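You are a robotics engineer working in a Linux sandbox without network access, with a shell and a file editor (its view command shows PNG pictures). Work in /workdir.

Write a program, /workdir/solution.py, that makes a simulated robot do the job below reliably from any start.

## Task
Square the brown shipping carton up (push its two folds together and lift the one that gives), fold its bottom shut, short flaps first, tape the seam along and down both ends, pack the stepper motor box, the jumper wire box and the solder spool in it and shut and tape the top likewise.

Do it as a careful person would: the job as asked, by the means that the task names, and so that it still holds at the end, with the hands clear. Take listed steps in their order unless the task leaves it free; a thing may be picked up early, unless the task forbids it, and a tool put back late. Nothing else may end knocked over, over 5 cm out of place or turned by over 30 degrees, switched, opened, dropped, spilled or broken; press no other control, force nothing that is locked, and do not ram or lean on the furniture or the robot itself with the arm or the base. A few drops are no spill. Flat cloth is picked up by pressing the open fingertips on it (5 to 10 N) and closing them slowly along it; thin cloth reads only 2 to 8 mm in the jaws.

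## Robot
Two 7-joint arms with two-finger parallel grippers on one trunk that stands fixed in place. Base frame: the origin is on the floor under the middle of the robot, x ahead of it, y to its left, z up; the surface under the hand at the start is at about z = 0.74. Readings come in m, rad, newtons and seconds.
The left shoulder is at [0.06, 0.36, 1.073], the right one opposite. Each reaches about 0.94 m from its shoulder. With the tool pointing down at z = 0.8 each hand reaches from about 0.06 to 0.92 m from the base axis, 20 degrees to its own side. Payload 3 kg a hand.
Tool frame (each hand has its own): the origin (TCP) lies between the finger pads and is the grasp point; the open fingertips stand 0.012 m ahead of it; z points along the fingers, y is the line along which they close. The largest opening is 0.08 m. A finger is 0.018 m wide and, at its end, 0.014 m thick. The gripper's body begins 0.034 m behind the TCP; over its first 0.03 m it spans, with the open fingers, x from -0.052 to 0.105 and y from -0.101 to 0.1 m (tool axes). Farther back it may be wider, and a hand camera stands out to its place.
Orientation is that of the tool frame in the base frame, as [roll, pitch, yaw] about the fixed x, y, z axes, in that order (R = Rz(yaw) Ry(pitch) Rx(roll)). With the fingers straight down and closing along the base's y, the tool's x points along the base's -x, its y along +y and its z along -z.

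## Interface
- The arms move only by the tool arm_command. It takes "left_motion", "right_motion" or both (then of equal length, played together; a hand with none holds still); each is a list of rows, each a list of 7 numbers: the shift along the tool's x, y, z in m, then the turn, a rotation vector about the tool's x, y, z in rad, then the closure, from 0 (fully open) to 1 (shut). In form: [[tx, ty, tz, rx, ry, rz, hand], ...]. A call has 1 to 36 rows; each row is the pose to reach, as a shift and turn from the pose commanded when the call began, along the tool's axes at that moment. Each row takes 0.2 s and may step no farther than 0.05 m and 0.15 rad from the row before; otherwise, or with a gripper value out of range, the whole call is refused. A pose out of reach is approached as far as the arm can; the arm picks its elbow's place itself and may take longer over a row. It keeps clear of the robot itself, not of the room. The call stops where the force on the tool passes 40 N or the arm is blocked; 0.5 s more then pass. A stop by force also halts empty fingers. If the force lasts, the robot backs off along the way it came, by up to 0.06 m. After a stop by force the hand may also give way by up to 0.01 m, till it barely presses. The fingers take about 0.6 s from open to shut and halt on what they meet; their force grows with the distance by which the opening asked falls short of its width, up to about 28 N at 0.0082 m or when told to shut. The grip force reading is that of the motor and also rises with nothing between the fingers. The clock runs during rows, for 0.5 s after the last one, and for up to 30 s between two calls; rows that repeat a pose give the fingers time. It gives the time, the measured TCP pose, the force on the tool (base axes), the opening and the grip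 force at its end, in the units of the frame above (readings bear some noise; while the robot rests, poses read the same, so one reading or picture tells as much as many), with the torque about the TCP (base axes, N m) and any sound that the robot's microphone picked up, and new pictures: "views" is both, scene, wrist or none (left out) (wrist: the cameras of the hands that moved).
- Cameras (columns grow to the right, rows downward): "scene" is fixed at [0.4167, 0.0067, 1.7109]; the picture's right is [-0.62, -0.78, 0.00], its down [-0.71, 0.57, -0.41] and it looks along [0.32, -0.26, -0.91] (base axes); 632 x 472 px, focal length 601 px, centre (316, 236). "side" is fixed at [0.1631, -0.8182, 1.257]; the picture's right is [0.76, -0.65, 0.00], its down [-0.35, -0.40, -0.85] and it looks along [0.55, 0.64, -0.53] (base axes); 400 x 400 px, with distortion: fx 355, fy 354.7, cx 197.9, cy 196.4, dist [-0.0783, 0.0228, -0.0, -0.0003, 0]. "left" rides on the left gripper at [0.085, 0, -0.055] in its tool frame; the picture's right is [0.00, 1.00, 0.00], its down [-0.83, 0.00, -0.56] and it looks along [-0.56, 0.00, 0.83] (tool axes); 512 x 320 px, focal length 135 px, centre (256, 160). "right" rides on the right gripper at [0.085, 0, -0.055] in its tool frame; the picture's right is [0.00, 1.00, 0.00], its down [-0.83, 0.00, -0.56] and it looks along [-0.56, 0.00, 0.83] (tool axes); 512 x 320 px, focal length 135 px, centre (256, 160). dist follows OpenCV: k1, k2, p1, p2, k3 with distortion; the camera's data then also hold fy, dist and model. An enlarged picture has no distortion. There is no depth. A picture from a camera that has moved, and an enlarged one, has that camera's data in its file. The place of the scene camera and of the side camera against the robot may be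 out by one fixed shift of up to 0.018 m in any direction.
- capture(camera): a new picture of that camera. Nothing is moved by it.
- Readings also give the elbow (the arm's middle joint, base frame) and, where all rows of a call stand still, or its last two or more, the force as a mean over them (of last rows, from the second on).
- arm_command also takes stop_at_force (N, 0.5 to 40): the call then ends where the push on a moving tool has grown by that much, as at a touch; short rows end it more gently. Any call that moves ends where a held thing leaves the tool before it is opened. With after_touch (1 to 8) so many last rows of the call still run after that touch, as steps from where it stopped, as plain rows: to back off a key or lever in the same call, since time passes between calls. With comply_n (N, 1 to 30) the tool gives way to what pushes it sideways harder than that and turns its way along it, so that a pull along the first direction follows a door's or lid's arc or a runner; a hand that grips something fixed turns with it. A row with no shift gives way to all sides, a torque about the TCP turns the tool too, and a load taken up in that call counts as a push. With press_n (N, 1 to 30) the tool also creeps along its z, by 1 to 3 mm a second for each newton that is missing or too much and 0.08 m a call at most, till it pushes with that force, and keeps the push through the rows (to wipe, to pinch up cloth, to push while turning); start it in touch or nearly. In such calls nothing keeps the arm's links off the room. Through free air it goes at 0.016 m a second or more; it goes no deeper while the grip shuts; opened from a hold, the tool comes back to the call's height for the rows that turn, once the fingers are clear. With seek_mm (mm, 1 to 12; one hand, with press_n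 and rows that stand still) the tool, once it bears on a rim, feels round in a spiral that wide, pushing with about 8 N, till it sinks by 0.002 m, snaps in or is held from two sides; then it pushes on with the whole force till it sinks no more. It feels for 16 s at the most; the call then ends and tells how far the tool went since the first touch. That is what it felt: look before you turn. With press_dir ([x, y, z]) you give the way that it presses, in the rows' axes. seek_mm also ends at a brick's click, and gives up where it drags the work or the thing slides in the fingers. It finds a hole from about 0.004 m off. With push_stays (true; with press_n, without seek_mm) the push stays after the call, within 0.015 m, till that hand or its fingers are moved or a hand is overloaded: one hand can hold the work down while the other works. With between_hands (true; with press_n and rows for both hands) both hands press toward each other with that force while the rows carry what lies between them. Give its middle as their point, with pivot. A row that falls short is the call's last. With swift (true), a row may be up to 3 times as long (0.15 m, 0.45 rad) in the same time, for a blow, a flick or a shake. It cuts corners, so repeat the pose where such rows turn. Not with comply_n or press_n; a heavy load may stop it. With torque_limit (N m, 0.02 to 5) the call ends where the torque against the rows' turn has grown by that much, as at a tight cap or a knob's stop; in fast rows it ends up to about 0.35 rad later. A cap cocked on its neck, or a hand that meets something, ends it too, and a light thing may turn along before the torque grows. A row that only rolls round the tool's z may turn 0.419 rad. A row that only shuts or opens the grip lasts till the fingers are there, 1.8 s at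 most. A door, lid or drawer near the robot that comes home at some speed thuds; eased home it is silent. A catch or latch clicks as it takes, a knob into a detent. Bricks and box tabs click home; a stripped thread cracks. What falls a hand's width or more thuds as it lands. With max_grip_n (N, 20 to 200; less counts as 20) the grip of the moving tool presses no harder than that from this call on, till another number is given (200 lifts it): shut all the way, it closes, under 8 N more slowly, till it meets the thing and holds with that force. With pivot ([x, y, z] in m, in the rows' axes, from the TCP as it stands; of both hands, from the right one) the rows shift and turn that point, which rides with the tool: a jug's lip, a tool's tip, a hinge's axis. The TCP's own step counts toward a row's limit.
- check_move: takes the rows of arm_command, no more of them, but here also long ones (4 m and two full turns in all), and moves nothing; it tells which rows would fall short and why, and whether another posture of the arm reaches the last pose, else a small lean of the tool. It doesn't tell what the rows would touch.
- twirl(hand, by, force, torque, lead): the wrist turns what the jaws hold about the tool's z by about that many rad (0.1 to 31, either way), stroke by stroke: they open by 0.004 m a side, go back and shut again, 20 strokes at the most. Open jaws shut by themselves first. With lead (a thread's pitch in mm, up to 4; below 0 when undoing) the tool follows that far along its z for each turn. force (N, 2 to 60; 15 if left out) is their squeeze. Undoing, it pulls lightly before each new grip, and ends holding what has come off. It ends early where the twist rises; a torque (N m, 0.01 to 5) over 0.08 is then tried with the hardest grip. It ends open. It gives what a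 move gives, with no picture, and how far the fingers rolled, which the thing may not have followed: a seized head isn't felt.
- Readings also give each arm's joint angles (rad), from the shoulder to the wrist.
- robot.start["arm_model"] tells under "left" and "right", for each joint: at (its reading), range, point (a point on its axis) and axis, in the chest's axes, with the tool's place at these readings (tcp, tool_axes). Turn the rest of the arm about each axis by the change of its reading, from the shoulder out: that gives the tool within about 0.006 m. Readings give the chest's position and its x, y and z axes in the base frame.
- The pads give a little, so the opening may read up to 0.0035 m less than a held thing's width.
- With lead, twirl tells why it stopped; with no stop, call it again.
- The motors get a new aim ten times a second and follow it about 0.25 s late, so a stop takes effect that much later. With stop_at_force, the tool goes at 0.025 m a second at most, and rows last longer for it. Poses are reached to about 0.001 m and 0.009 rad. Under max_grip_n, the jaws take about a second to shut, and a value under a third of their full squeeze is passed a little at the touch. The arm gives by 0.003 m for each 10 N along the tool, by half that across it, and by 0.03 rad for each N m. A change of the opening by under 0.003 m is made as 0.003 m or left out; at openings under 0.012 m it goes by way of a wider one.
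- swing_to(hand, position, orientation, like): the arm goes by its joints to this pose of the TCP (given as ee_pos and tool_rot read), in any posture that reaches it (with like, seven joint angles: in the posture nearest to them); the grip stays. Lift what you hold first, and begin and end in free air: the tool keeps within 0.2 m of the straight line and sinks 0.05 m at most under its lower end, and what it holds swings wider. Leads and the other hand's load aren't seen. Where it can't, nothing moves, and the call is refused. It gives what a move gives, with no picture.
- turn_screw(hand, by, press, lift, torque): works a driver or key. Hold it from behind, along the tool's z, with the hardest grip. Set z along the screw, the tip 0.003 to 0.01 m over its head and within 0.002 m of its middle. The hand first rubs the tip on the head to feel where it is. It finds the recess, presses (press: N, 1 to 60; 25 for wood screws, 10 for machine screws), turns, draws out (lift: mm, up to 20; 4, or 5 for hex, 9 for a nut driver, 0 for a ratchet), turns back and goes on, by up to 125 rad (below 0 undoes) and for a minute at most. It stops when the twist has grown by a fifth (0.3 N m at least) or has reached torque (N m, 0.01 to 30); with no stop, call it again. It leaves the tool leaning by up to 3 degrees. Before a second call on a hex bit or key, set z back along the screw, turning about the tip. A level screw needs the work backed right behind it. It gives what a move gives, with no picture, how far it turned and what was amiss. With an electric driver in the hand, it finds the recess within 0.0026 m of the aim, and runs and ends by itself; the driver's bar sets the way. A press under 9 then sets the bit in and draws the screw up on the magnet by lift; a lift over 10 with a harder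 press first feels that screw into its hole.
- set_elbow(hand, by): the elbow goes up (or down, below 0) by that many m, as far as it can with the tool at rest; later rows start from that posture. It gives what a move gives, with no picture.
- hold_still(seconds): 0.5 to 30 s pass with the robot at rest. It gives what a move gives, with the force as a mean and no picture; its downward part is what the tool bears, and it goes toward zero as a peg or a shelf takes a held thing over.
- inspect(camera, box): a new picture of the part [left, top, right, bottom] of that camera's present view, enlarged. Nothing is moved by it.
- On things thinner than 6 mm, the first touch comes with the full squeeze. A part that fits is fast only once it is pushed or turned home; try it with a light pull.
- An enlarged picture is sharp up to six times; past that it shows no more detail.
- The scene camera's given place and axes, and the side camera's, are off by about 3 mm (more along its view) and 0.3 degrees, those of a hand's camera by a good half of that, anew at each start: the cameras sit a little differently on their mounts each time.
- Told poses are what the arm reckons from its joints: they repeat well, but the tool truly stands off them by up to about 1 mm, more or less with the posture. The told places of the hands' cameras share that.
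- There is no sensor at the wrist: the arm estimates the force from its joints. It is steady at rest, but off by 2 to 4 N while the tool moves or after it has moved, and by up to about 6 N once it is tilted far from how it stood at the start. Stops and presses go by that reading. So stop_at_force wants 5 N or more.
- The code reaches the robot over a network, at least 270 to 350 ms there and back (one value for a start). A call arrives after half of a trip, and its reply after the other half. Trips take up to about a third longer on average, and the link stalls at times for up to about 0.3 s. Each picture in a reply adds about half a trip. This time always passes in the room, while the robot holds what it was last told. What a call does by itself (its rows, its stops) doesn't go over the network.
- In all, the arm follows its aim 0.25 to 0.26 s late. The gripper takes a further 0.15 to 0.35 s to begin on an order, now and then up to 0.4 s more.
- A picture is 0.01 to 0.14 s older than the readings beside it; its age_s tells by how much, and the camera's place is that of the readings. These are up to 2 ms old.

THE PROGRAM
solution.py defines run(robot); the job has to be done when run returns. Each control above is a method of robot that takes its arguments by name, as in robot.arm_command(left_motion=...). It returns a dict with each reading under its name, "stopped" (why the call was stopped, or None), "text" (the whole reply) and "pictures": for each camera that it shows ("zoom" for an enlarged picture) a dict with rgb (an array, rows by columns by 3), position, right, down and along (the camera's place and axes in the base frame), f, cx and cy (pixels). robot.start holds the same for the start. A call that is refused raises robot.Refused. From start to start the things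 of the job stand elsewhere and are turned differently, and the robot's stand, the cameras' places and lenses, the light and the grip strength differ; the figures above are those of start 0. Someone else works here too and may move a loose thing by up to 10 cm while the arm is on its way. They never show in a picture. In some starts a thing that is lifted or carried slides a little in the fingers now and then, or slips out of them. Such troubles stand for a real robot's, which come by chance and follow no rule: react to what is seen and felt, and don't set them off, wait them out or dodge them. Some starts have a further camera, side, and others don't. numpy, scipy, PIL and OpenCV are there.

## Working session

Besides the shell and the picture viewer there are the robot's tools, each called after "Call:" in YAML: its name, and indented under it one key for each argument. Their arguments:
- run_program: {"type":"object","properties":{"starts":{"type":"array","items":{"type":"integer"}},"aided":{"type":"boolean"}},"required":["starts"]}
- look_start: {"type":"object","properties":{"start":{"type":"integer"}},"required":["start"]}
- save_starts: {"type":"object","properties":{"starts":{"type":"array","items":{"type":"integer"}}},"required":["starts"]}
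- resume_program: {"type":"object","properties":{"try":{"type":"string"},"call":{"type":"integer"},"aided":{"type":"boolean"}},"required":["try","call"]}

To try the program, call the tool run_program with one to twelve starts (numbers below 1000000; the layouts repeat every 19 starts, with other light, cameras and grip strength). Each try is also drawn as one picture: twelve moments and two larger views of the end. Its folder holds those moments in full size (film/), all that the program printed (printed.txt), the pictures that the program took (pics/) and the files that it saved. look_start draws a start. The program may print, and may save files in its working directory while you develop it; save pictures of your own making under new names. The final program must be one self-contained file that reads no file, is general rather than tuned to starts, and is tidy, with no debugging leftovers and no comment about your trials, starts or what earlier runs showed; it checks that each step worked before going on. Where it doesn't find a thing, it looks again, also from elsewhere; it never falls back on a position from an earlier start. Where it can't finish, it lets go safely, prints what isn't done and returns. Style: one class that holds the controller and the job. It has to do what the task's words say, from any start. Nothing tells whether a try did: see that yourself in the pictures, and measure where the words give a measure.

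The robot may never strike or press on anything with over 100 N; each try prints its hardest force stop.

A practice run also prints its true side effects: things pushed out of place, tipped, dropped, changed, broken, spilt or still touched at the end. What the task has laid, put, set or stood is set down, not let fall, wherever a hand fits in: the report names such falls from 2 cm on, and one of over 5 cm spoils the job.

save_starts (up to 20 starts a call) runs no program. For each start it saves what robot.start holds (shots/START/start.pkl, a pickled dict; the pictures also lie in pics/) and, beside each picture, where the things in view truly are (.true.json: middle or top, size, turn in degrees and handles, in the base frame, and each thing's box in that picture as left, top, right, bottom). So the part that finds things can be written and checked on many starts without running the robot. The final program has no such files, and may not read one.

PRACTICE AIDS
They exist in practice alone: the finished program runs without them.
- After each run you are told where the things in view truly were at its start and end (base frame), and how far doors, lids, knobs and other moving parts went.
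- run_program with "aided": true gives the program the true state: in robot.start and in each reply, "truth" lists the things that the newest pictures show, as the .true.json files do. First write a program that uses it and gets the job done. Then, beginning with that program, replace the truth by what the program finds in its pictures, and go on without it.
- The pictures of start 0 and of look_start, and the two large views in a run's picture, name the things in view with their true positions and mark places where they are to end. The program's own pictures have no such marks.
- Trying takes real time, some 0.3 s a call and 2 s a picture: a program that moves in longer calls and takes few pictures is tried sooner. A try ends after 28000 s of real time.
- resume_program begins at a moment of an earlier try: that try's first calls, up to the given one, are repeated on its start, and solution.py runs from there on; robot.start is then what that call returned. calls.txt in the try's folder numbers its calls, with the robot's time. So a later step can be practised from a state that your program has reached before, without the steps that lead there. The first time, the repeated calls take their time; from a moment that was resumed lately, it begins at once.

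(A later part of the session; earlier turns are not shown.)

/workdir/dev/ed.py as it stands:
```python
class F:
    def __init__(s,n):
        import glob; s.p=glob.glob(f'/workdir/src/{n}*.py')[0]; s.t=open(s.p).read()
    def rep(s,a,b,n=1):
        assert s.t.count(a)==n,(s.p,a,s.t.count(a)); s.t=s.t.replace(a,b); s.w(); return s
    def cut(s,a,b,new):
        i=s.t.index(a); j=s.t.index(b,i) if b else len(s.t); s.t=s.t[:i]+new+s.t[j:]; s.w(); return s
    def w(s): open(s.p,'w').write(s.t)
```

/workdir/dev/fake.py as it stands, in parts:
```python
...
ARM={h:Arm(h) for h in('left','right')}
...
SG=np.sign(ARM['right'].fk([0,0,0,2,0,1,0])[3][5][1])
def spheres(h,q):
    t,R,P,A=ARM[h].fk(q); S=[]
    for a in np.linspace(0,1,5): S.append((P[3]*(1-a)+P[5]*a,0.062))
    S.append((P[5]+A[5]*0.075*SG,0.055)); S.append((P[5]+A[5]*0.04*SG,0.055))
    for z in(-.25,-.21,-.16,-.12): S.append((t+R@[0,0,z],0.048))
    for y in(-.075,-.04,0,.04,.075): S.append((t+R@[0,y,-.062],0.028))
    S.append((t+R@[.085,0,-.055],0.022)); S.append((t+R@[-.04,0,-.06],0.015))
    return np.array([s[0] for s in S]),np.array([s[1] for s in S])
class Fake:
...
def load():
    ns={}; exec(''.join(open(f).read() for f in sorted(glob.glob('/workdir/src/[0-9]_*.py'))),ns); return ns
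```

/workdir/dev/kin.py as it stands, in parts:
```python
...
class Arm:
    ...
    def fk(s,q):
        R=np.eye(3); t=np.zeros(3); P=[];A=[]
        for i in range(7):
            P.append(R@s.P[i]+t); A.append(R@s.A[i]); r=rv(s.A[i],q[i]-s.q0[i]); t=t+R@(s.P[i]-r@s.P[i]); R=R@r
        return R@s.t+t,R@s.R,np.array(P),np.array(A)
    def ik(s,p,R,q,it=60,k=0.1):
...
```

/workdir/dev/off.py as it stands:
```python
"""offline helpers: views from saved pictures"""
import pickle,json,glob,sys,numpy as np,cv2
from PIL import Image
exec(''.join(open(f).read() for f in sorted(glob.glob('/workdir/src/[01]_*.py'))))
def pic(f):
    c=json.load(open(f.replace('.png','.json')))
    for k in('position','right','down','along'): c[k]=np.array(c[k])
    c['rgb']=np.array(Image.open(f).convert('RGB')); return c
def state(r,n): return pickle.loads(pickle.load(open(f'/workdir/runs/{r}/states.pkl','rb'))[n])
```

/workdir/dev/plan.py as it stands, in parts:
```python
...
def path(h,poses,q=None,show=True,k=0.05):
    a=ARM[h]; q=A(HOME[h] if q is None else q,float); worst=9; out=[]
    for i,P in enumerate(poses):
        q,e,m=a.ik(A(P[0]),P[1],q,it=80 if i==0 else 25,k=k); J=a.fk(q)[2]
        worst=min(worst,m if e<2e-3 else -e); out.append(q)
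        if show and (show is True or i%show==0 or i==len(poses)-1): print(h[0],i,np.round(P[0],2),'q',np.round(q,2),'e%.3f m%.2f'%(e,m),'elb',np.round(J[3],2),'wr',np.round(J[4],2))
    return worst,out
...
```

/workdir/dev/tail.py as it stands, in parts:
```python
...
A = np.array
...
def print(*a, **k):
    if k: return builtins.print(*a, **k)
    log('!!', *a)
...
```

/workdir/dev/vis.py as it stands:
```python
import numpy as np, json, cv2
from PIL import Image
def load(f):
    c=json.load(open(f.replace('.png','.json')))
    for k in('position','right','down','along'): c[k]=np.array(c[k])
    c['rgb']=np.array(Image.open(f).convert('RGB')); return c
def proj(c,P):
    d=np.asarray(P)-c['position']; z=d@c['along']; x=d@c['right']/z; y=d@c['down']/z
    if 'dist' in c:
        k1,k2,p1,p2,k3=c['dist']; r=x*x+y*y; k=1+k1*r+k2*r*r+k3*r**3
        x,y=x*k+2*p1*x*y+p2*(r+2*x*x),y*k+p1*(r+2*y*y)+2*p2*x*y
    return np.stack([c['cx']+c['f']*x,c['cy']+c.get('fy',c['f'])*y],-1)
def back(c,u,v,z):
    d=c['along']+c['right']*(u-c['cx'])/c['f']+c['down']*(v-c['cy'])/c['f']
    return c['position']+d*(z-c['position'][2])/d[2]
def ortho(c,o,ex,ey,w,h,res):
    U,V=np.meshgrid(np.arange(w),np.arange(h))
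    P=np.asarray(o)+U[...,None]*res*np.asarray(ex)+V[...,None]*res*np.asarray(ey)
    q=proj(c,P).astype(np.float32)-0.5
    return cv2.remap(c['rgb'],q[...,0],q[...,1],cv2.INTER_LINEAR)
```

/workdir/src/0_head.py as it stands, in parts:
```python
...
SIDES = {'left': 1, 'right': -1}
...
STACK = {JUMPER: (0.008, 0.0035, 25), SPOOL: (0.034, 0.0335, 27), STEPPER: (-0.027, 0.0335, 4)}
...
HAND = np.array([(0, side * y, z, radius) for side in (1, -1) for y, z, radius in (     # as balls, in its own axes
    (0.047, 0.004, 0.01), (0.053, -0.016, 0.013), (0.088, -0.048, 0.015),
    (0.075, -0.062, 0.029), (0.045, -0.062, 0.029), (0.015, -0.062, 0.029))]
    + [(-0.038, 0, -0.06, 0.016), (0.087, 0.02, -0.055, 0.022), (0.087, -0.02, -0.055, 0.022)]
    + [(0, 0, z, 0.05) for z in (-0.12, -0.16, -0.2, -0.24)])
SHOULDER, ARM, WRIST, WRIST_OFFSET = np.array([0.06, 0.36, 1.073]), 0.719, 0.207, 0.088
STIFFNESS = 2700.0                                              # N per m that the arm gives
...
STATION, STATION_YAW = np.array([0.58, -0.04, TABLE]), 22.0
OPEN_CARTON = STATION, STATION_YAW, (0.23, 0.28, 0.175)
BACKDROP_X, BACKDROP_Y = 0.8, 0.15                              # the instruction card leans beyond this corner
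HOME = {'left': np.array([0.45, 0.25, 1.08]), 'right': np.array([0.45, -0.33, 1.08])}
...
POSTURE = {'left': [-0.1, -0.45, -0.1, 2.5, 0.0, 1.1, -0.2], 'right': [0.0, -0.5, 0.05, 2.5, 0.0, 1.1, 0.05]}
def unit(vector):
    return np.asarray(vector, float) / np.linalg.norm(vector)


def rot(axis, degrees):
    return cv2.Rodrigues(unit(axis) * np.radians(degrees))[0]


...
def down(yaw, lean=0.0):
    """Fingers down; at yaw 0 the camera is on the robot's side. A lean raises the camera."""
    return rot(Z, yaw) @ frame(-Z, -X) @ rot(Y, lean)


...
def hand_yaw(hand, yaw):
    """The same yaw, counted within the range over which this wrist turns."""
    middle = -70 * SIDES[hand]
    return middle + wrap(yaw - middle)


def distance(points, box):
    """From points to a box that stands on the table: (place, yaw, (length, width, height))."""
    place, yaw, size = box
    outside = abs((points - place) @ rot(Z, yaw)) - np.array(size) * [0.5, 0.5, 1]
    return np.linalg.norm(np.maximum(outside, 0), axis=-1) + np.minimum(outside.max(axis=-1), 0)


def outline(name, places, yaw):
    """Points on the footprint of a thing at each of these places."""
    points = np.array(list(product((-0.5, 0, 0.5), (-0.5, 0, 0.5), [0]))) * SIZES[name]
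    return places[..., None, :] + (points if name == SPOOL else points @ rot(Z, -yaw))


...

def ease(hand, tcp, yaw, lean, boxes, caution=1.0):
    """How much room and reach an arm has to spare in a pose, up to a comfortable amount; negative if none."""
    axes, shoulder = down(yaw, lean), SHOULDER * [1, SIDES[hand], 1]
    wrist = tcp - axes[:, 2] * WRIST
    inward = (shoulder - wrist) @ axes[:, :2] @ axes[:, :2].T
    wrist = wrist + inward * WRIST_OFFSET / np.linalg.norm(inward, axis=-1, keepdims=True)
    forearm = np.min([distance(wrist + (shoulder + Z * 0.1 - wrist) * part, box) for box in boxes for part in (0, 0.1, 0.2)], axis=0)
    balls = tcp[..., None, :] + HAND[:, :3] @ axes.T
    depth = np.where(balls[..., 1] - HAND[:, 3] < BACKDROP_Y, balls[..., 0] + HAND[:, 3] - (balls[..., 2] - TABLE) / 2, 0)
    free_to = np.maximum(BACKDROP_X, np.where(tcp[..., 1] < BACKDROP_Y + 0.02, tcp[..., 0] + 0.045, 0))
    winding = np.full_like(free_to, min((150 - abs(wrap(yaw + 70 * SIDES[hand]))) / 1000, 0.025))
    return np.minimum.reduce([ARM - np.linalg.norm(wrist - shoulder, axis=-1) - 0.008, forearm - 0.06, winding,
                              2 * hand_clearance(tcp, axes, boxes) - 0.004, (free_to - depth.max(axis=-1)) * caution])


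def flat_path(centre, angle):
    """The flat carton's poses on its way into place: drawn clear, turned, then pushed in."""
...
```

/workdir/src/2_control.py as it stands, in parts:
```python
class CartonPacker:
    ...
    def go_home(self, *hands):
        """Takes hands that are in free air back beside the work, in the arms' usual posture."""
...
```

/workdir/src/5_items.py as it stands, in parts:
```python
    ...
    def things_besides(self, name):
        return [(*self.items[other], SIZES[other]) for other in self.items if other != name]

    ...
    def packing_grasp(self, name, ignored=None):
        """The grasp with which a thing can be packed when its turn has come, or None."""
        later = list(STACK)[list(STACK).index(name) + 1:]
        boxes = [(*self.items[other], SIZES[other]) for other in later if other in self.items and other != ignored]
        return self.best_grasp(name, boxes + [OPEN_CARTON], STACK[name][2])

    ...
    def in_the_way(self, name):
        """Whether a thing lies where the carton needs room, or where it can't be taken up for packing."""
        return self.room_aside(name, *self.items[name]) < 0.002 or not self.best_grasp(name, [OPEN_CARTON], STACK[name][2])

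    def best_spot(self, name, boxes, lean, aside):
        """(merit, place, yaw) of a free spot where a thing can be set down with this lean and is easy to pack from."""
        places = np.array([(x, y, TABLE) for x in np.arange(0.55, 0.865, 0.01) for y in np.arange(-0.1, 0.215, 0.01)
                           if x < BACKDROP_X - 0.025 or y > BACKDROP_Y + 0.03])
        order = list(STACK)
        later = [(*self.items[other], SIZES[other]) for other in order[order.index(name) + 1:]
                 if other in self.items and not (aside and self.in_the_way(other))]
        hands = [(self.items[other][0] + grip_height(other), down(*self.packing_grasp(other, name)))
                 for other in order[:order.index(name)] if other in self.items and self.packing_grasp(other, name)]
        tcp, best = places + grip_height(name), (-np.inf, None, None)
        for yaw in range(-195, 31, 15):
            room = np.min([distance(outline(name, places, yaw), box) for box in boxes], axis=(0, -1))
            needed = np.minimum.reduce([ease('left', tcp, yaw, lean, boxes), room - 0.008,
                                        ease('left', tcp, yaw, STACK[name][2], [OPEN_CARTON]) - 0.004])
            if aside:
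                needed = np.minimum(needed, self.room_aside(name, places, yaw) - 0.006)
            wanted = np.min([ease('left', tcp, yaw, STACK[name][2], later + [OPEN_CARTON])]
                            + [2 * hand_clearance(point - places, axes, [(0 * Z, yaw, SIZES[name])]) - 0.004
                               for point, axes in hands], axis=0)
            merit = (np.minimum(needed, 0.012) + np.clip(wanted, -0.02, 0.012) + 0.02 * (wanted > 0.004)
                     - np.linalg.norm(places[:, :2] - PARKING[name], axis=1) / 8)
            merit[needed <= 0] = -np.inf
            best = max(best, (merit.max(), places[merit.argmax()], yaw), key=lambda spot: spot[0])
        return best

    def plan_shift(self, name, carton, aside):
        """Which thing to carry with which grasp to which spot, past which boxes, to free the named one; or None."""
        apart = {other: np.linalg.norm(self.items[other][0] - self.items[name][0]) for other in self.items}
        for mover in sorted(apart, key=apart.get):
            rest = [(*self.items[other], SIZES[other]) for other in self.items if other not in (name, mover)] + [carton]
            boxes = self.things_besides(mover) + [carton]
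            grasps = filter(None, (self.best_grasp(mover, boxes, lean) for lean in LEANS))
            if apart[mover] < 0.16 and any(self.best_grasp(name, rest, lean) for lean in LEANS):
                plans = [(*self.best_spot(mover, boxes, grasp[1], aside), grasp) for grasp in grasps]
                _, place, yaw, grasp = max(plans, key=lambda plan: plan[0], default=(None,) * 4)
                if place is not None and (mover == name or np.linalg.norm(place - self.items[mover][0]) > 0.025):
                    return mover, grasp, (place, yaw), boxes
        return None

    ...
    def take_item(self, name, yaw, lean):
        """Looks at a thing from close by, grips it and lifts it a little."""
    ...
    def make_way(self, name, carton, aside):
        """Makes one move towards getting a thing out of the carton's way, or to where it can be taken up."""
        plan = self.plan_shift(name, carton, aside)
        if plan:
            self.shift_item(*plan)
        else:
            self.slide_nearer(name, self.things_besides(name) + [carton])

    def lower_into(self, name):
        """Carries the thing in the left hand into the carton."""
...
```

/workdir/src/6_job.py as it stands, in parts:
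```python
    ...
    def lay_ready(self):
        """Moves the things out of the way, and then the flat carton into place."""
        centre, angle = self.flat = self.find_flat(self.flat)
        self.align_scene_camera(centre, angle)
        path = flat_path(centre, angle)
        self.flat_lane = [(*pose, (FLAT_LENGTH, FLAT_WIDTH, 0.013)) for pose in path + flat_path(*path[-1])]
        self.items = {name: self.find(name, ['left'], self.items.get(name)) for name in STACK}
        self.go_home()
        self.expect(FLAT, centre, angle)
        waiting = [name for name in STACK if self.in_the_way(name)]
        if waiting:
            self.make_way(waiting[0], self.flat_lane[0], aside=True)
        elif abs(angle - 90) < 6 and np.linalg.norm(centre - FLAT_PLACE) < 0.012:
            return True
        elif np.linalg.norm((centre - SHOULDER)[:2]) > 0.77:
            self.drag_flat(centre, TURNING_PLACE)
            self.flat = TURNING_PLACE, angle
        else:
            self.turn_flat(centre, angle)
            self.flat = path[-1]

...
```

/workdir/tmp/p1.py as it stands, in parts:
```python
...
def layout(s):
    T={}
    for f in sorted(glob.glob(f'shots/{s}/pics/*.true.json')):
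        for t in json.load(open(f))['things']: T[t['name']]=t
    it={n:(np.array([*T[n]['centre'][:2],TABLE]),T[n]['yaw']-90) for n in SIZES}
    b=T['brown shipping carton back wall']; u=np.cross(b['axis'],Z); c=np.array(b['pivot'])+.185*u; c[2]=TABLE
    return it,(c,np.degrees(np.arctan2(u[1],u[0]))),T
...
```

View /workdir/tmp/a.png

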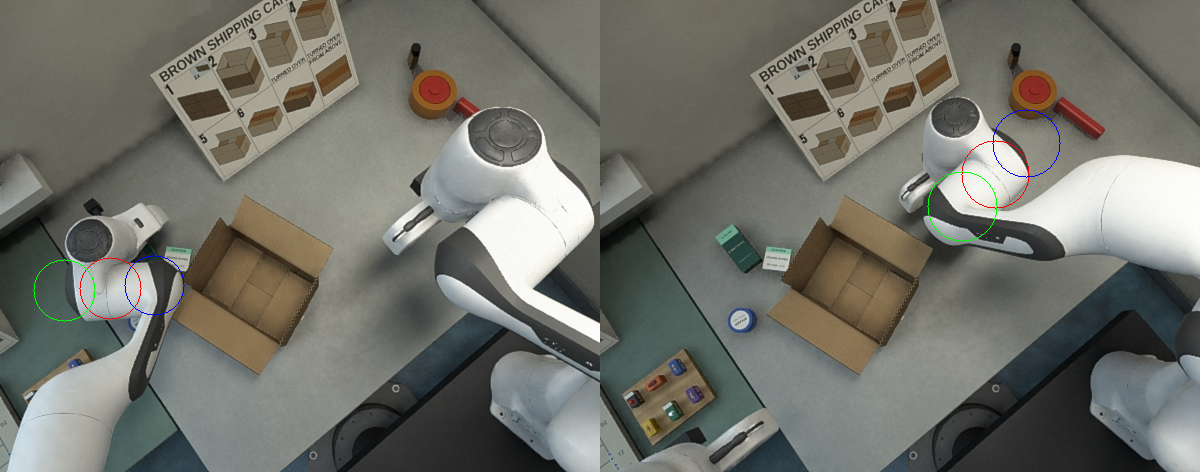

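```bash
cd /workdir && ls -t tmp/*.py | head -40 | tr '\n' ' '; echo; grep -l "make_way\|plan_shift" tmp/*.py dev/*.py; cat $(grep -l "make_way\|plan_shift" tmp/*.py | xargs ls -t | head -1)
```

```text
tmp/k1.py tmp/g4.py tmp/g3.py tmp/g2.py tmp/f4.py tmp/f3.py tmp/g1.py tmp/e.py tmp/v1.py tmp/stat.py tmp/crops.py tmp/p2.py tmp/map.py tmp/p1.py tmp/f2.py tmp/h1.py tmp/f1.py tmp/lay.py tmp/a.py tmp/mont.py tmp/tab.py 
tmp/e.py
tmp/p2.py
dev/x11.py
exec(open('dev/ed.py').read())
F('0').rep("GUN_HEIGHT, ROLLER_RADIUS, TAPE_TAIL = 0.029, 0.012, 0.058", "GUN_HEIGHT, ROLLER_RADIUS = 0.029, 0.012\nFAR_TAIL, NEAR_TAIL = 0.047, 0.039                              # the roller's ways on the end walls, which stop short of their middles")
f=F('4')
f.rep("def fold_short_flaps(self, centre, yaw, rim, hold=10, deep=(0.029, -0.036, -3)):","def fold_short_flaps(self, centre, yaw, rim):")
f.rep("hands(*deep)]","hands(0.029, -0.036, -3)]")
f.rep("seconds=hold)\n        self.peek('scene')","seconds=5)")
f.cut("    def run_tape","        axes = rot(Z, yaw)\n        top",'''    def run_tape(self, centre, yaw, rim, slant):
        """Rolls tape up the far wall, along the seam and down the near wall, and cuts it there.

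        Tells whether it was heard to run all the way in one piece.
        """
''')
f.cut("        self.move(right=[gun(end + 0.035, 0.03, 0)","        sag = np.clip",'''        def roll(*poses, speed=0.03):
            self.heard = ''
            self.move(right=[gun(*pose) for pose in poses], speed=speed)
            return self.heard

        self.move(right=[gun(end + 0.035, 0.03, 0), gun(end + 0.03, -FAR_TAIL, 0)])
        weight = self.force('right')[2]
        for out in (0.002, -0.001, -0.004):
            if 'rip' in roll((end + out, -FAR_TAIL, 0), (end + out, -0.03, 3)):
                break
            roll((end + 0.025, -0.03, 3), (end + 0.025, -FAR_TAIL, 0), speed=0.06)
        else:
            raise RuntimeError('the tape does not take hold')
        sounds = [roll((end + out, -0.015, 6), (end + 0.002, 0.004, 14), (end, radius, 18),
                       (end - 0.022, radius, 20), (end - 0.022, radius - 0.002, 20))]
''')
f.cut("        self.move(right=[gun(0.03, 0.008, 28)",None,'''        sounds.append(roll((0.03, 0.008, 28), (0.04 - end, 0.007, 42), (-end, 0.007, 58), speed=0.07))
        sounds.append(roll(*((-end - out, height, 58) for out, height in (
            (0.008, 0.006), (0.016, 0.001), (0.016, -0.004), (0.003, -0.011), (0.002, -0.028)))))
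        roll((-end - 0.002, -NEAR_TAIL, 58))
        for out, tilt in ((0.006, 38), (0.004, 30), (0.002, 22)):
            self.heard = ''
            self.move(right=gun(-end - out, -NEAR_TAIL, tilt), turn=0.3)
            if 'snap' in self.heard:
                break
        self.move(right=[gun(-end - 0.04, -NEAR_TAIL, tilt) + (None, 0.06), gun(-end - 0.04, 0.03, 30), gun(0, 0.05, 0, -0.25)])
        self.move(left=[(edge + Z * 0.02,), (edge + axes @ Y * 0.06 + Z * 0.1,)])
        return all('rip' in sound and 'snap' not in sound for sound in sounds)
''')
F('2').rep("self.sought = self.found = self.flat = self.lying = self.carton = self.gun = self.taken = None\n        self.items, self.flat_lane = {}, []",
 "self.sought = self.found = self.flat = self.lying = self.carton = self.gun = self.taken = self.brought = self.taped = None\n        self.items, self.flat_lane = {}, []")
f=F('5')
f.t+='''
    def lies_inside(self, name):
        """Looks down into the carton and tells whether the thing is in its place there."""
        across, floor, lean = STACK[name]
        centre, yaw = self.carton
        place = centre + rot(Z, yaw) @ Y * across
        self.move(left=self.turning('left', np.r_[place[:2], CARRY_HEIGHT], yaw - 90, lean))
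        guesses = [(*place[:2], yaw + turn) for turn in range(0, 360, 90)]
        return self.measure(partial(placed, HUES[name], height=floor), guesses, first_steps(name), ['left'])[1] > 0.45
'''; f.w()
f=F('6')
f.rep("        if long > 75:\n            return True\n        self.hold_flaps_shut(centre, yaw, rim)\n        self.run_tape(centre, yaw, rim, self.fetch_gun(centre, yaw, rim))\n",
"        if long > 75 and self.taped == rim:\n            return True\n        self.hold_flaps_shut(centre, yaw, rim)\n        if self.run_tape(centre, yaw, rim, self.fetch_gun(centre, yaw, rim)):\n            self.taped = rim\n")
f.cut("    def pack(self","    def stages",'''    def pack(self, name):
        self.find_standing(RIM_UPRIGHT, (0, SPREAD))
        if self.brought != name:
            carton = self.sought(*self.found)[0][1]
            self.items = {other: self.find(other, ['scene', 'left'], self.items[other], carton) for other in self.items}
            self.go_home()
            grasp = self.packing_grasp(name)
            if not grasp:
                return self.make_way(name, OPEN_CARTON, aside=False)
            self.take_item(name, *grasp)
            self.brought = name
            self.lower_into(name)
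        self.brought = None
        if self.lies_inside(name):
            del self.items[name]
            return True

''')
f.t+='''
    def do_job(self):
        stages = self.stages()
        try:
            self.go_home()
            self.learn_cameras()
            while stages:
                self.see_through(stages[0][1])
                del stages[0]
            self.go_home()
        except (RuntimeError, LookupError, self.robot.Refused) as trouble:
            with suppress(RuntimeError, self.robot.Refused):
                self.back_off()
            print(f'Stopped, since {trouble}. Not done:', '; '.join(name for name, _ in stages) or 'taking the hands home')
'''; f.w()
open('src/7_run.txt','w').write('''

def run(robot):
    CartonPacker(robot).do_job()
''')
```

```bash
cd /workdir && cat tmp/p2.py tmp/lay.py; cat tmp/map.py | head -30
```

```text
import sys,time; sys.path.insert(0,'/workdir/dev'); sys.path.insert(0,'/workdir/tmp')
from fake import *
ns=load(); globals().update({k:v for k,v in ns.items() if k[0]!='_'})
from p1 import layout
class B(CartonPacker):
    def slide_nearer(s,name,boxes):
        P=[]; mh=s.move_hand
        s.move_hand=lambda h,p,**k:(P.append((h,p)),mh(h,p,**k)); super().slide_nearer(name,boxes); del s.move_hand
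        d=P[1][1][2][0]-P[1][1][1][0]; s.items[name]=(s.items[name][0]+d,s.items[name][1]); s.o+=f' slide{name[:2]}{P[0][0][0]}{np.round(d[:2],2)}'
for s in eval(sys.argv[1]):
    it,flat,T=layout(s); r=Fake(ns); b=B(r); b.items=it; b.o=f'{s:2d}'; t0=time.time()
    F=(*flat,(.37,.25,.013)); pa=flat_path(*flat); pa+=flat_path(*pa[-1]); b.flat_lane=[(*p,F[2]) for p in pa]
    def step(n,carton,aside):
        pl=b.plan_shift(n,carton,aside)
        if not pl: return b.slide_nearer(n,b.things_besides(n)+[carton])
        m,g,sp,boxes=pl
        b.move(left=b.turning('left',np.r_[b.items[m][0][:2],CARRY_HEIGHT],*g)); b.shift_item(*pl); b.go_home('left')
        b.o+=f' {m[:2]}{np.round(sp[0][:2]*100).astype(int)}{sp[1]}/{g[1]}'
    try:
      for k in range(7):
        w=[n for n in STACK if b.in_the_way(n)]
        if not w: break
        step(w[0],F,True)
      else: b.o+=' FAIL'
      b.o+=' ||'
      for n in STACK:
        for k in range(4):
            g=b.packing_grasp(n)
            if g: break
            step(n,OPEN_CARTON,False)
        else: b.o+=' FAIL'+n[:2]
        if g: b.move(left=b.turning('left',np.r_[b.items[n][0][:2],CARRY_HEIGHT],*g)); b.take_item(n,*g); b.lower_into(n,STATION,22); b.go_home('left')
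        del b.items[n]
    except RuntimeError as e: b.o+=str(e)
    print(b.o,f'm{r.m["left"][0]:.2f} j{r.m["left"][1]}',flush=True)
import sys,pickle,json,glob; sys.path.insert(0,'/workdir/dev')
from vis import *
ims=[]
for s in range(19):
    S=pickle.load(open(f'/workdir/shots/{s}/start.pkl','rb'))
    T={}
    for f in glob.glob(f'/workdir/shots/{s}/pics/*.true.json'):
        for t in json.load(open(f))['things']: T[t['name']]=t
    g=T.get('red tape gun',{}); l=T.get('leaflet',{})
    print(s,S['chest position'],S['chest axes'][0],'z',T['brown shipping carton']['foot_top_z'][0] if 'brown shipping carton' in T else None,'gun',g.get('handles'),g.get('yaw'),'leaf',l.get('centre'),l.get('yaw'), 'side' in S['pictures'])
    c=load(f'/workdir/shots/{s}/pics/000_scene.png'); res=0.005
    im=ortho(c,[1.15,0.5,0.74],[0,-1,0],[-1,0,0],280,185,res).copy()
    P=lambda x,y:(int((0.5-y)/res),int((1.15-x)/res))
    cv2.rectangle(im,P(.705,.10),P(.455,-.27),(255,0,255),1); cv2.putText(im,str(s),(2,14),0,.5,(255,255,0),1)
    ims.append(im)
ims.append(ims[0]*0)
Image.fromarray(np.vstack([np.hstack(ims[i*4:i*4+4]) for i in range(5)])).save('/workdir/tmp/g.png')
import sys; sys.path.insert(0,'/workdir/dev')
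from fake import *
import fake
ns=load(); globals().update({k:v for k,v in ns.items() if k[0]!='_'})
r=Fake(ns); b=CartonPacker(r); BALLS=[]
g0=r.goto
def goto(h,p,R,q=None):
    g0(h,p,R,q); C,rad=spheres(h,r.q[h]); BALLS.append(np.c_[C[:11],rad[:11]]); BALLS.append(np.c_[p+HAND[:,:3]@R.T,HAND[:,3]])
r.goto=goto
xs=np.arange(.40,.89,.02); ys=np.arange(.26,-.05,-.02); G=np.stack(np.meshgrid(xs,ys),-1); H=np.full(G.shape[:2],.2)
def done(tag):
    global H
    B=np.concatenate(BALLS); BALLS.clear(); B=B[B[:,2]-B[:,3]<.85]
    if len(B):
        d2=((G[...,None,:]-B[:,:2])**2).sum(-1); rr=(B[:,3]+.008)**2
        h=np.where(d2<rr,B[:,2]-np.sqrt(np.maximum(rr-d2,0))-TABLE,.2).min(-1); H=np.minimum(H,h)
    r.report(tag)
b.square_up(FLAT_PLACE,90); b.go_home(); done('square')
c=FLAT_PLACE+np.array([0,.073,0]); S=STATION
b.roll_over(c+Z*.0785,0,.113,Z*.042,S+Z*.126,0,.165,0); b.go_home(); done('flip1')
b.swivel(S,90,RIM_BOTTOM_UP); b.go_home(); done('swivel')
b.spread_long_flaps(S,22,RIM_BOTTOM_UP); b.go_home(); done('spread')
b.fold_short_flaps(S,22,RIM_BOTTOM_UP); b.go_home(); done('short')
b.fold_long_flaps(S,22,RIM_BOTTOM_UP,-50); b.go_home(); done('long')
b.hold_flaps_shut(S,22,RIM_BOTTOM_UP); b.take_gun(np.array([.6,-.6,.769]),2); b.run_tape(S,22,RIM_BOTTOM_UP,0); b.go_home(); done('tape')
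b.roll_over(S+Z*.126,22,.078,Z*0,S+Z*.113,22,.182,15); done('2a')
b.roll_over(S+Z*.113,22,.078,Z*.01-X*.03,S+Z*.052,22,.14,15); b.go_home(); done('2b')
b.spread_long_flaps(S,22,RIM_UPRIGHT); b.go_home(); done('spread')
print('     '+' '.join('%3d'%round(x*100) for x in xs))
for y,row in zip(ys,H): print('%4d '%round(y*100)+' '.join('%3d'%(h*1000) if h<.06 else '  .' for h in row))
```

```bash
cd /workdir && sed -n 1,12p tmp/p1.py; python3 - <<'P'
import sys; sys.path.insert(0,'dev')
from ed import F
F('0').rep("OPEN_CARTON = STATION, STATION_YAW, (0.23, 0.28, 0.175)","OPEN_CARTON = [(STATION, STATION_YAW, size) for size in ((0.23, 0.16, 0.177), (0.23, 0.28, 0.15))]"
).rep("""    wrist = wrist + inward * WRIST_OFFSET / np.linalg.norm(inward, axis=-1, keepdims=True)
    forearm = np.min([distance(wrist + (shoulder + Z * 0.1 - wrist) * part, box) for box in boxes for part in (0, 0.1, 0.2)], axis=0)
""","""    inward /= np.linalg.norm(inward, axis=-1, keepdims=True)
    wrist, bulge = wrist + inward * WRIST_OFFSET, np.cross(inward, axes[:, 2]) * SIDES[hand] * FOREARM_BULGE
    forearm = np.array([wrist + (shoulder + Z * 0.15 - wrist) * part + aside for part in (0, 0.1, 0.2) for aside in (0, bulge)])
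    forearm = np.min([distance(forearm, box) for box in boxes], axis=(0, 1))
""").rep("SHOULDER, ARM, WRIST, WRIST_OFFSET = np.array([0.06, 0.36, 1.073]), 0.719, 0.207, 0.088","SHOULDER, ARM, WRIST, WRIST_OFFSET, FOREARM_BULGE = np.array([0.06, 0.36, 1.073]), 0.719, 0.207, 0.088, 0.075")
F('5').rep("boxes + [OPEN_CARTON]","boxes + OPEN_CARTON").rep("[OPEN_CARTON], STACK","OPEN_CARTON, STACK").rep("STACK[name][2], [OPEN_CARTON])","STACK[name][2], OPEN_CARTON)").rep("later + [OPEN_CARTON]","later + OPEN_CARTON").rep(" + [carton]"," + carton",3)
F('6').rep("self.flat_lane[0], aside","self.flat_lane[:1], aside")
t=open('dev/fake.py').read().replace("S.append((P[5]+A[5]*0.075*SG,0.055)); S.append((P[5]+A[5]*0.04*SG,0.055))","g=-1 if h=='left' else 1; S.append((P[5]+A[5]*0.075*g,0.055)); S.append((P[5]+A[5]*0.075*g+(P[3]-P[5])*.25,0.05))")
open('dev/fake.py','w').write(t)
P
cat > tmp/p3.py <<'P'
import sys,time; sys.path.insert(0,'/workdir/dev'); sys.path.insert(0,'/workdir/tmp')
from fake import *
ns=load(); globals().update({k:v for k,v in ns.items() if k[0]!='_'})
from p1 import layout
CP=np.array([[a,b,z] for a in(-.113,.113) for b in np.linspace(-.075,.075,7) for z in(.175,)]+[[a,b,z] for a in np.linspace(-.11,.11,9) for b,z in((.139,.147),(-.139,.147),(.11,.127))])@rot(Z,-22)+STATION
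class B(CartonPacker):
    def confirm(s,*a): pass
    def measure(s,m,g,*a): return np.array(g,float),1
    def slide_nearer(s,name,boxes):
        p=s.items[name][0]; super().slide_nearer(name,boxes); s.o+=f' slide{name[:2]}{np.round((s.items[name][0]-p)[:2],2)}'; s.go_home()
    def shift_item(s,m,g,sp,boxes):
        super().shift_item(m,g,sp,boxes); s.o+=f' {m[:2]}{np.round(sp[0][:2]*100).astype(int)}{sp[1]}/{g[1]}'; s.go_home()
def one(arg):
    s,seed=arg; rng=np.random.default_rng(seed)
    it,flat,T=layout(s); r=Fake(ns); b=B(r); b.items=it; b.o=f'{s:2d}'; b.carton=STATION,22; clear=[9]; on=[0]
    g0=r.goto
    def goto(h,p,R,q=None):
        g0(h,p,R,q)
        if on[0] and np.linalg.norm((p-STATION)[:2])>.1:
            C,rad=spheres(h,r.q[h]); clear[0]=min(clear[0],(np.linalg.norm(C[:11,None]-CP,axis=2)-rad[:11,None]).min())
    r.goto=goto
    pa=flat_path(*flat); pa+=flat_path(*pa[-1]); b.flat_lane=[(*p,(.37,.25,.013)) for p in pa]
    try:
      for k in range(7):
        w=[n for n in STACK if b.in_the_way(n)]
        if not w: break
        b.make_way(w[0],b.flat_lane[:1],True)
      else: b.o+=' FAIL'
      b.o=(b.o if not seed else f'{s:2d}')+' ||'; on[0]=1; moved=rng.integers(3) if seed else -1
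      for i,n in enumerate(STACK):
        if i==moved:
            while True:
                p=b.items[n][0]+rot(Z,rng.uniform(0,360))@X*rng.uniform(.05,.1); o=outline(n,p,b.items[n][1])
                if min(distance(o,x).min() for x in b.things_besides(n)+[(STATION,22,(.23,.16,.1))])>.01 and (p[0]<.8 or p[1]>.17) and p[1]<.27: break
            b.items[n]=p,b.items[n][1]; b.o+=f' MOVED{n[:2]}{np.round(p[:2]*100).astype(int)}{b.items[n][1]:.0f}'
        for k in range(6):
            g=b.packing_grasp(n)
            if g: break
            b.make_way(n,OPEN_CARTON,False)
        else: b.o+=' FAIL'+n[:2]
        if g: b.take_item(n,*g); b.lower_into(n); b.go_home('left')
        del b.items[n]
    except RuntimeError as e: b.o+=' FAIL '+str(e)
    return f'{b.o} m{r.m["left"][0]:.2f} j{r.m["left"][1]} clear{clear[0]*1e3:.0f}'
if __name__=='__main__':
    import multiprocessing as mp
    for o in mp.Pool().imap(one,eval(sys.argv[1])): print(o,flush=True)
P
nproc; time python3 tmp/p3.py "[(s,0) for s in range(19)]"
```

```text
import sys,json,glob; sys.path.insert(0,'/workdir/dev')
import numpy as np
exec(open('src/0_head.py').read())
def layout(s):
    T={}
    for f in sorted(glob.glob(f'shots/{s}/pics/*.true.json')):
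        for t in json.load(open(f))['things']: T[t['name']]=t
    it={n:(np.array([*T[n]['centre'][:2],TABLE]),T[n]['yaw']-90) for n in SIZES}
    b=T['brown shipping carton back wall']; u=np.cross(b['axis'],Z); c=np.array(b['pivot'])+.185*u; c[2]=TABLE
    return it,(c,np.degrees(np.arctan2(u[1],u[0]))),T
if __name__=='__main__':
  for s in range(19):
2
 0 ju[73 20]15/25 slideso[0.   0.03] slideso[0.01 0.03] slideso[0.02 0.03] slideso[0.01 0.03] slideso[0.01 0.03] slideso[-0.02 -0.02] FAIL || ju[72 20]0/0 so[68 21]-15/15 FAIL the stepper motor box is out of reach m0.48 j2 clear30
 1 ju[73 20]15/25 slideso[0.03 0.  ] slideso[0.03 0.  ] slideso[0.03 0.  ] slideso[0.03 0.  ] slideso[0.02 0.02] slideso[-0.01  0.03] FAIL || FAIL the stepper motor box is out of reach m0.54 j4 clear43
 2 ju[73 20]15/25 slideso[-0.02  0.06] slideso[-0.03 -0.02] slideso[0.03 0.01] slideso[-0.03 -0.02] slideso[0.03 0.01] slideso[-0.03 -0.02] FAIL || slideju[-0.03  0.01] so[68 21]-15/15 slidest[-0.06  0.1 ] m-0.61 j2 clear-50
 3 slideju[0.   0.09] ju[73 20]15/15 slideso[0.03 0.  ] slideso[0.   0.03] slideso[0.   0.03] slideso[0.   0.03] slideso[0.02 0.03] FAIL || slideso[-0.03  0.12] FAIL the stepper motor box is out of reach m0.52 j2 clear19
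 4 ju[73 20]15/25 st[77  7]-30/0 slideso[0.03 0.  ] slideso[0.03 0.  ] slideso[0.03 0.  ] slideso[-0.02  0.03] slideso[0.03 0.02] FAIL || slideso[0.   0.06] m0.54 j4 clear25
 5 ju[73 20]15/25 slideso[0.03 0.  ] slideso[0.03 0.  ] slideso[0.03 0.  ] st[77  7]-30/0 slideso[0.03 0.  ] slideso[0.03 0.  ] FAIL || FAIL the solder spool is out of reach m0.36 j4 clear88
 6 ju[73 20]30/25 st[82 21]-15/0 || m-0.01 j4 clear64
 7 st[75 10]-30/15 || m0.34 j2 clear13
 8 slideju[-0.09  0.  ] slideju[-0.02  0.02] st[77 11]0/0 slideju[-0.06 -0.02] ju[73 21]-30/25 slideso[0.03 0.  ] slideso[0.02 0.03] FAIL || slideso[0.01 0.03] slideso[0.03 0.  ] slideso[-0.03  0.01] slideso[0.03 0.  ] slideso[-0.03  0.  ] slideso[0.03 0.  ] FAILso m0.41 j2 clear11
 9 slideju[0.   0.03] ju[73 20]15/15 st[77  7]-30/0 slideso[0.03 0.  ] slideso[0.02 0.02] slideso[0.   0.03] ju[73 17]30/25 FAIL || m0.54 j4 clear25
10 ju[73 20]15/25 st[77  7]-30/0 slideso[0.03 0.  ] slideso[0.03 0.  ] slideso[0.03 0.  ] slideso[0.03 0.  ] slideso[0.03 0.  ] FAIL || FAIL the solder spool is out of reach m0.46 j2 clear88
11 ju[71 21]15/25 so[73 12]30/15 st[81 19]-30/0 || so[60 21]-195/25 m0.12 j7 clear56
12 ju[73 20]15/25 slideso[0.03 0.  ] slideso[0.02 0.03] slideso[0.   0.03] slideso[0.01 0.03] slideso[0.01 0.03] slideso[0.02 0.03] FAIL || slideso[0.03 0.12] FAIL the stepper motor box is out of reach m0.47 j2 clear17
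13 slideju[-0.06  0.1 ] ju[74 17]30/0 st[77  7]-30/0 || m0.39 j2 clear25
14 ju[73 20]15/25 st[77  7]-30/0 slideso[0.03 0.  ] slideso[0.03 0.  ] slideso[0.03 0.  ] slideso[0.03 0.  ] slideso[0.03 0.  ] FAIL || FAIL the solder spool is out of reach m0.54 j4 clear88
15 ju[73 20]15/25 st[77  7]-30/0 slideso[0.03 0.  ] slideso[0.03 0.  ] slideso[0.03 0.  ] slideso[0.03 0.  ] slideso[0.03 0.  ] FAIL || FAIL the solder spool is out of reach m0.54 j4 clear88
16 ju[73 20]30/25 slideso[0.03 0.01] slideso[-0.03  0.01] slideso[0.03 0.  ] slidest[-0.01 -0.03] slidest[-0.06 -0.1 ] st[75  7]-120/35 FAIL || m0.19 j2 clear21
17 ju[73 20]15/25 slideso[0.03 0.  ] slideso[0.03 0.  ] slideso[0.03 0.  ] slideso[0.03 0.  ] slideso[0.03 0.  ] slideso[0.01 0.03] FAIL || slideso[0.03 0.01] FAIL the stepper motor box is out of reach m0.54 j4 clear54
18 ju[73 20]15/25 st[77  7]-30/0 slideso[0.03 0.  ] slideso[0.03 0.  ] slideso[-0.03  0.01] slideso[-0.03  0.02] slideso[0.01 0.03] FAIL || FAIL the solder spool is out of reach m0.54 j4 clear88
real	3m4.609s
user	5m18.170s
sys	0m0.167s
```

```bash
cd /workdir && cat > tmp/k2.py <<'P'
import sys; sys.path.insert(0,'/workdir/dev')
from off import *
from fake import *
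a=ARM['left']; np.set_printoptions(precision=3)
CP=np.array([[a,b,z] for a in(-.113,.113) for b in np.linspace(-.075,.075,7) for z in(.175,)]+[[a,b,z] for a in np.linspace(-.11,.11,9) for b,z in((.139,.147),(-.139,.147),(.11,.127))])@rot(Z,-22)+STATION
def show(tcp,yaw,lean):
    tcp=np.array(tcp); q=np.array(POSTURE['left']);
    for s in np.linspace(0,1,12): q=a.ik(HOME['left']*(1-s)+tcp*s,down(hand_yaw('left',yaw)*s,lean*s),q,it=30,k=.05)[0]
    t,R,P,Ax=a.fk(q); C,rad=spheres('left',q)
    axes=down(yaw,lean); w=tcp-axes[:,2]*WRIST; i=unit((SHOULDER-w)@axes[:,:2]@axes[:,:2].T); w=w+i*.088; bu=w+np.cross(i,axes[:,2])*.075
    print(tcp,yaw,lean,'ease %.3f'%ease('left',tcp,yaw,lean,OPEN_CARTON),'true %.3f'%(np.linalg.norm(C[:11,None]-CP,axis=2)-rad[:11,None]).min(),'wrist',P[5],w,'bulge',C[5],bu,'elbow',P[3])
for y in (-200,-150,-100,-60,-15,15): show([.68,.205,.764],y,27)
for y in (-180,-90,0): show([.78,.2,.764],y,25)
for y in (-135,-45): show([.74,.065,.782],y,4)
P
python3 tmp/k2.py; grep -a -A1 "== 9 \|== 8 \|== 10" runs/057_start3/log.txt | head -3 >/dev/null; python3 - <<'P'
import sys; sys.path.insert(0,'/workdir/dev')
from off import *
for r in (3,5,7,8,9,10,11):
    S=pickle.load(open(f'runs/057_start{r}/states.pkl','rb')); seen=[]
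    for n in sorted(S):
        s=pickle.loads(S[n])
        if s['stage_no']>=8 and s['taken'] and (o:=(np.round(s['taken'][0][:2]*100).astype(int).tolist(),round(float(s['taken'][1])),s['taken'][2])) not in seen: seen.append(o)
    print(r,seen[1:])
P
```

```text
[0.68  0.205 0.764] -200 27 ease -0.036 true 0.047 wrist [0.581 0.322 0.929] [0.514 0.251 0.909] bulge [0.514 0.307 0.899] [0.499 0.178 0.914] elbow [0.343 0.378 1.236]
[0.68  0.205 0.764] -150 27 ease -0.018 true -0.003 wrist [0.574 0.242 0.959] [0.526 0.203 0.928] bulge [0.508 0.227 0.926] [0.496 0.141 0.899] elbow [0.325 0.304 1.256]
[0.68  0.205 0.764] -100 27 ease -0.034 true -0.006 wrist [0.607 0.174 0.974] [0.584 0.148 0.959] bulge [0.55  0.133 0.949] [0.553 0.088 0.927] elbow [0.334 0.285 1.234]
[0.68  0.205 0.764] -60 27 ease -0.039 true 0.021 wrist [0.658 0.164 0.984] [0.648 0.147 0.979] bulge [0.615 0.105 0.969] [0.62  0.08  0.957] elbow [0.352 0.285 1.199]
[0.68  0.205 0.764] -15 27 ease 0.025 true 0.044 wrist [0.696 0.205 0.988] [0.695 0.2   0.988] bulge [0.674 0.134 0.99 ] [0.676 0.127 0.988] elbow [0.365 0.304 1.175]
[0.68  0.205 0.764] 15 27 ease 0.025 true 0.076 wrist [0.692 0.244 0.985] [0.693 0.248 0.984] bulge [0.685 0.171 0.999] [0.682 0.176 0.999] elbow [0.364 0.323 1.186]
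[0.78  0.2   0.764] -180 25 ease -0.022 true 0.052 wrist [0.646 0.271 0.93 ] [0.616 0.226 0.916] bulge [0.591 0.228 0.904] [0.596 0.154 0.907] elbow [0.365 0.356 1.191]
[0.78  0.2   0.764] -90 25 ease -0.044 true -0.012 wrist [0.707 0.157 0.972] [0.698 0.141 0.965] bulge [0.665 0.101 0.946] [0.671 0.078 0.935] elbow [0.369 0.274 1.135]
[0.78  0.2   0.764] 0 25 ease -0.037 true 0.085 wrist [0.75  0.226 0.992] [0.789 0.218 0.988] bulge [0.736 0.152 0.998] [0.776 0.144 0.994] elbow [0.38  0.303 1.1  ]
[0.74  0.065 0.782] -135 4 ease 0.004 true 0.019 wrist [0.659 0.107 0.988] [0.65  0.092 0.986] bulge [0.614 0.047 0.983] [0.619 0.024 0.981] elbow [0.358 0.274 1.176]
[0.74  0.065 0.782] -45 4 ease -0.051 true 0.024 wrist [0.675 0.1   0.995] [0.67  0.09  0.994] bulge [0.636 0.035 0.993] [0.639 0.022 0.992] elbow [0.358 0.261 1.162]
3 [([78, 20], -180, 25), ([68, 21], -15, 27), ([74, 7], -135, 4)]
5 [([83, 13], 182, 15), ([78, 21], -90, 25), ([68, 21], -15, 27), ([75, 7], -133, 4)]
7 [([71, 19], 44, 25), ([86, 15], 165, 27), ([77, 10], -15, 4)]
8 [([82, 21], -195, 25), ([69, 21], 60, 27), ([72, 13], -179, 4)]
9 [([78, 20], -180, 25), ([68, 21], -15, 27), ([67, 18], 0, 27), ([74, 7], -137, 4)]
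10 [([78, 20], -180, 25), ([68, 21], -15, 27), ([74, 7], -135, 4), ([74, 7], -136, 4)]
11 [([71, 21], -165, 25), ([77, 15], 160, 27), ([77, 5], -123, 4)]
```

```bash
cd /workdir && python3 - <<'P'
import sys; sys.path.insert(0,'dev')
from ed import F
F('0').cut("def ease(","    balls = tcp[..., None, :] + HAND[:, :3] @ axes.T\n    depth",'''def arm_in(hand, tcp, axes):
    """How far an arm with its elbow up is from being stretched, and points inside its forearm, which bulges on the inner side."""
    shoulder = elbow = SHOULDER * [1, SIDES[hand], 1]
    flange, spans = tcp - axes[:, 2] * WRIST, []
    for _ in range(3):
        inward = unit((elbow - flange) @ axes[:, :2] @ axes[:, :2].T)
        wrist = flange + inward * WRIST_OFFSET
        way, span = unit(wrist - shoulder), np.linalg.norm(wrist - shoulder, axis=-1, keepdims=True)
        along = np.minimum((span ** 2 + UPPER_ARM ** 2 - FOREARM ** 2) / (2 * span), UPPER_ARM)
        elbow = shoulder + way * along + unit(Z - way * way[..., 2:]) * np.sqrt(UPPER_ARM ** 2 - along ** 2)
        spans.append(span[..., 0])
    bulge = np.cross(inward, axes[:, 2]) * SIDES[hand] * FOREARM_BULGE
    return UPPER_ARM + FOREARM - spans[0], np.array([wrist + (elbow - wrist) * part + aside for part in (0, 0.2) for aside in (0, bulge)])


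def ease(hand, tcp, yaw, lean, boxes, caution=1.0):
    """How much room and reach an arm has to spare in a pose, up to a comfortable amount; negative if none."""
    axes = down(yaw, lean)
    slack, forearm = arm_in(hand, tcp, axes)
    forearm = np.min([distance(forearm, box) for box in boxes], axis=(0, 1))
''').rep("ARM - np.linalg.norm(wrist - shoulder, axis=-1) - 0.008, forearm - 0.06","slack - 0.008, forearm - 0.057"
).rep("SHOULDER, ARM, WRIST, WRIST_OFFSET, FOREARM_BULGE = np.array([0.06, 0.36, 1.073]), 0.719, 0.207, 0.088, 0.075","SHOULDER, UPPER_ARM, FOREARM, FOREARM_BULGE = np.array([0.06, 0.36, 1.073]), 0.326, 0.393, 0.075\nWRIST, WRIST_OFFSET = 0.207, 0.088"
).rep("return np.asarray(vector, float) / np.linalg.norm(vector)","return vector / np.linalg.norm(vector, axis=-1, keepdims=True)")
t=open('tmp/k2.py').read()
i=t.index("    axes=down"); j=t.index("    print(tcp")
t=t[:i]+"    sl,fa=arm_in('left',tcp,down(yaw,lean)); w,bu=fa[:2]; print('fa %.3f'%(np.min([distance(fa,b) for b in OPEN_CARTON])-.057),end=' ')\n"+t[j:].replace(",'elbow',P[3]","")
open('tmp/k2.py','w').write(t+"show([.826,.126,.78],182,15)\n")
P
python3 tmp/k2.py
```

```text
fa 0.018 [0.68  0.205 0.764] -200 27 ease -0.036 true 0.047 wrist [0.581 0.322 0.929] [0.512 0.229 0.912] bulge [0.514 0.307 0.899] [0.513 0.155 0.925]
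fa 0.054 [0.68  0.205 0.764] -150 27 ease -0.018 true -0.003 wrist [0.574 0.242 0.959] [0.55  0.232 0.946] bulge [0.508 0.227 0.926] [0.495 0.194 0.912]
fa -0.006 [0.68  0.205 0.764] -100 27 ease -0.034 true -0.006 wrist [0.607 0.174 0.974] [0.596 0.165 0.969] bulge [0.55  0.133 0.949] [0.548 0.114 0.939]
fa -0.003 [0.68  0.205 0.764] -60 27 ease -0.039 true 0.021 wrist [0.658 0.164 0.984] [0.652 0.155 0.982] bulge [0.615 0.105 0.969] [0.617 0.092 0.963]
fa 0.032 [0.68  0.205 0.764] -15 27 ease 0.025 true 0.044 wrist [0.696 0.205 0.988] [0.695 0.2   0.988] bulge [0.674 0.134 0.99 ] [0.676 0.127 0.988]
fa 0.068 [0.68  0.205 0.764] 15 27 ease 0.025 true 0.076 wrist [0.692 0.244 0.985] [0.692 0.242 0.986] bulge [0.685 0.171 0.999] [0.686 0.169 0.998]
fa -0.005 [0.78  0.2   0.764] -180 25 ease -0.005 true 0.052 wrist [0.646 0.271 0.93 ] [0.62  0.237 0.918] bulge [0.591 0.228 0.904] [0.591 0.169 0.904]
fa -0.029 [0.78  0.2   0.764] -90 25 ease -0.044 true -0.012 wrist [0.707 0.157 0.972] [0.702 0.149 0.968] bulge [0.665 0.101 0.946] [0.668 0.088 0.94 ]
fa 0.069 [0.78  0.2   0.764] 0 25 ease -0.037 true 0.085 wrist [0.75  0.226 0.992] [0.789 0.218 0.988] bulge [0.736 0.152 0.998] [0.776 0.144 0.994]
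fa 0.008 [0.74  0.065 0.782] -135 4 ease 0.008 true 0.019 wrist [0.659 0.107 0.988] [0.651 0.094 0.987] bulge [0.614 0.047 0.983] [0.618 0.027 0.982]
fa 0.018 [0.74  0.065 0.782] -45 4 ease -0.051 true 0.024 wrist [0.675 0.1   0.995] [0.67  0.091 0.994] bulge [0.636 0.035 0.993] [0.639 0.023 0.992]
fa -0.020 [0.826 0.126 0.78 ] 182 15 ease -0.020 true 0.001 wrist [0.703 0.176 0.962] [0.693 0.157 0.959] bulge [0.661 0.115 0.95 ] [0.667 0.087 0.951]
```

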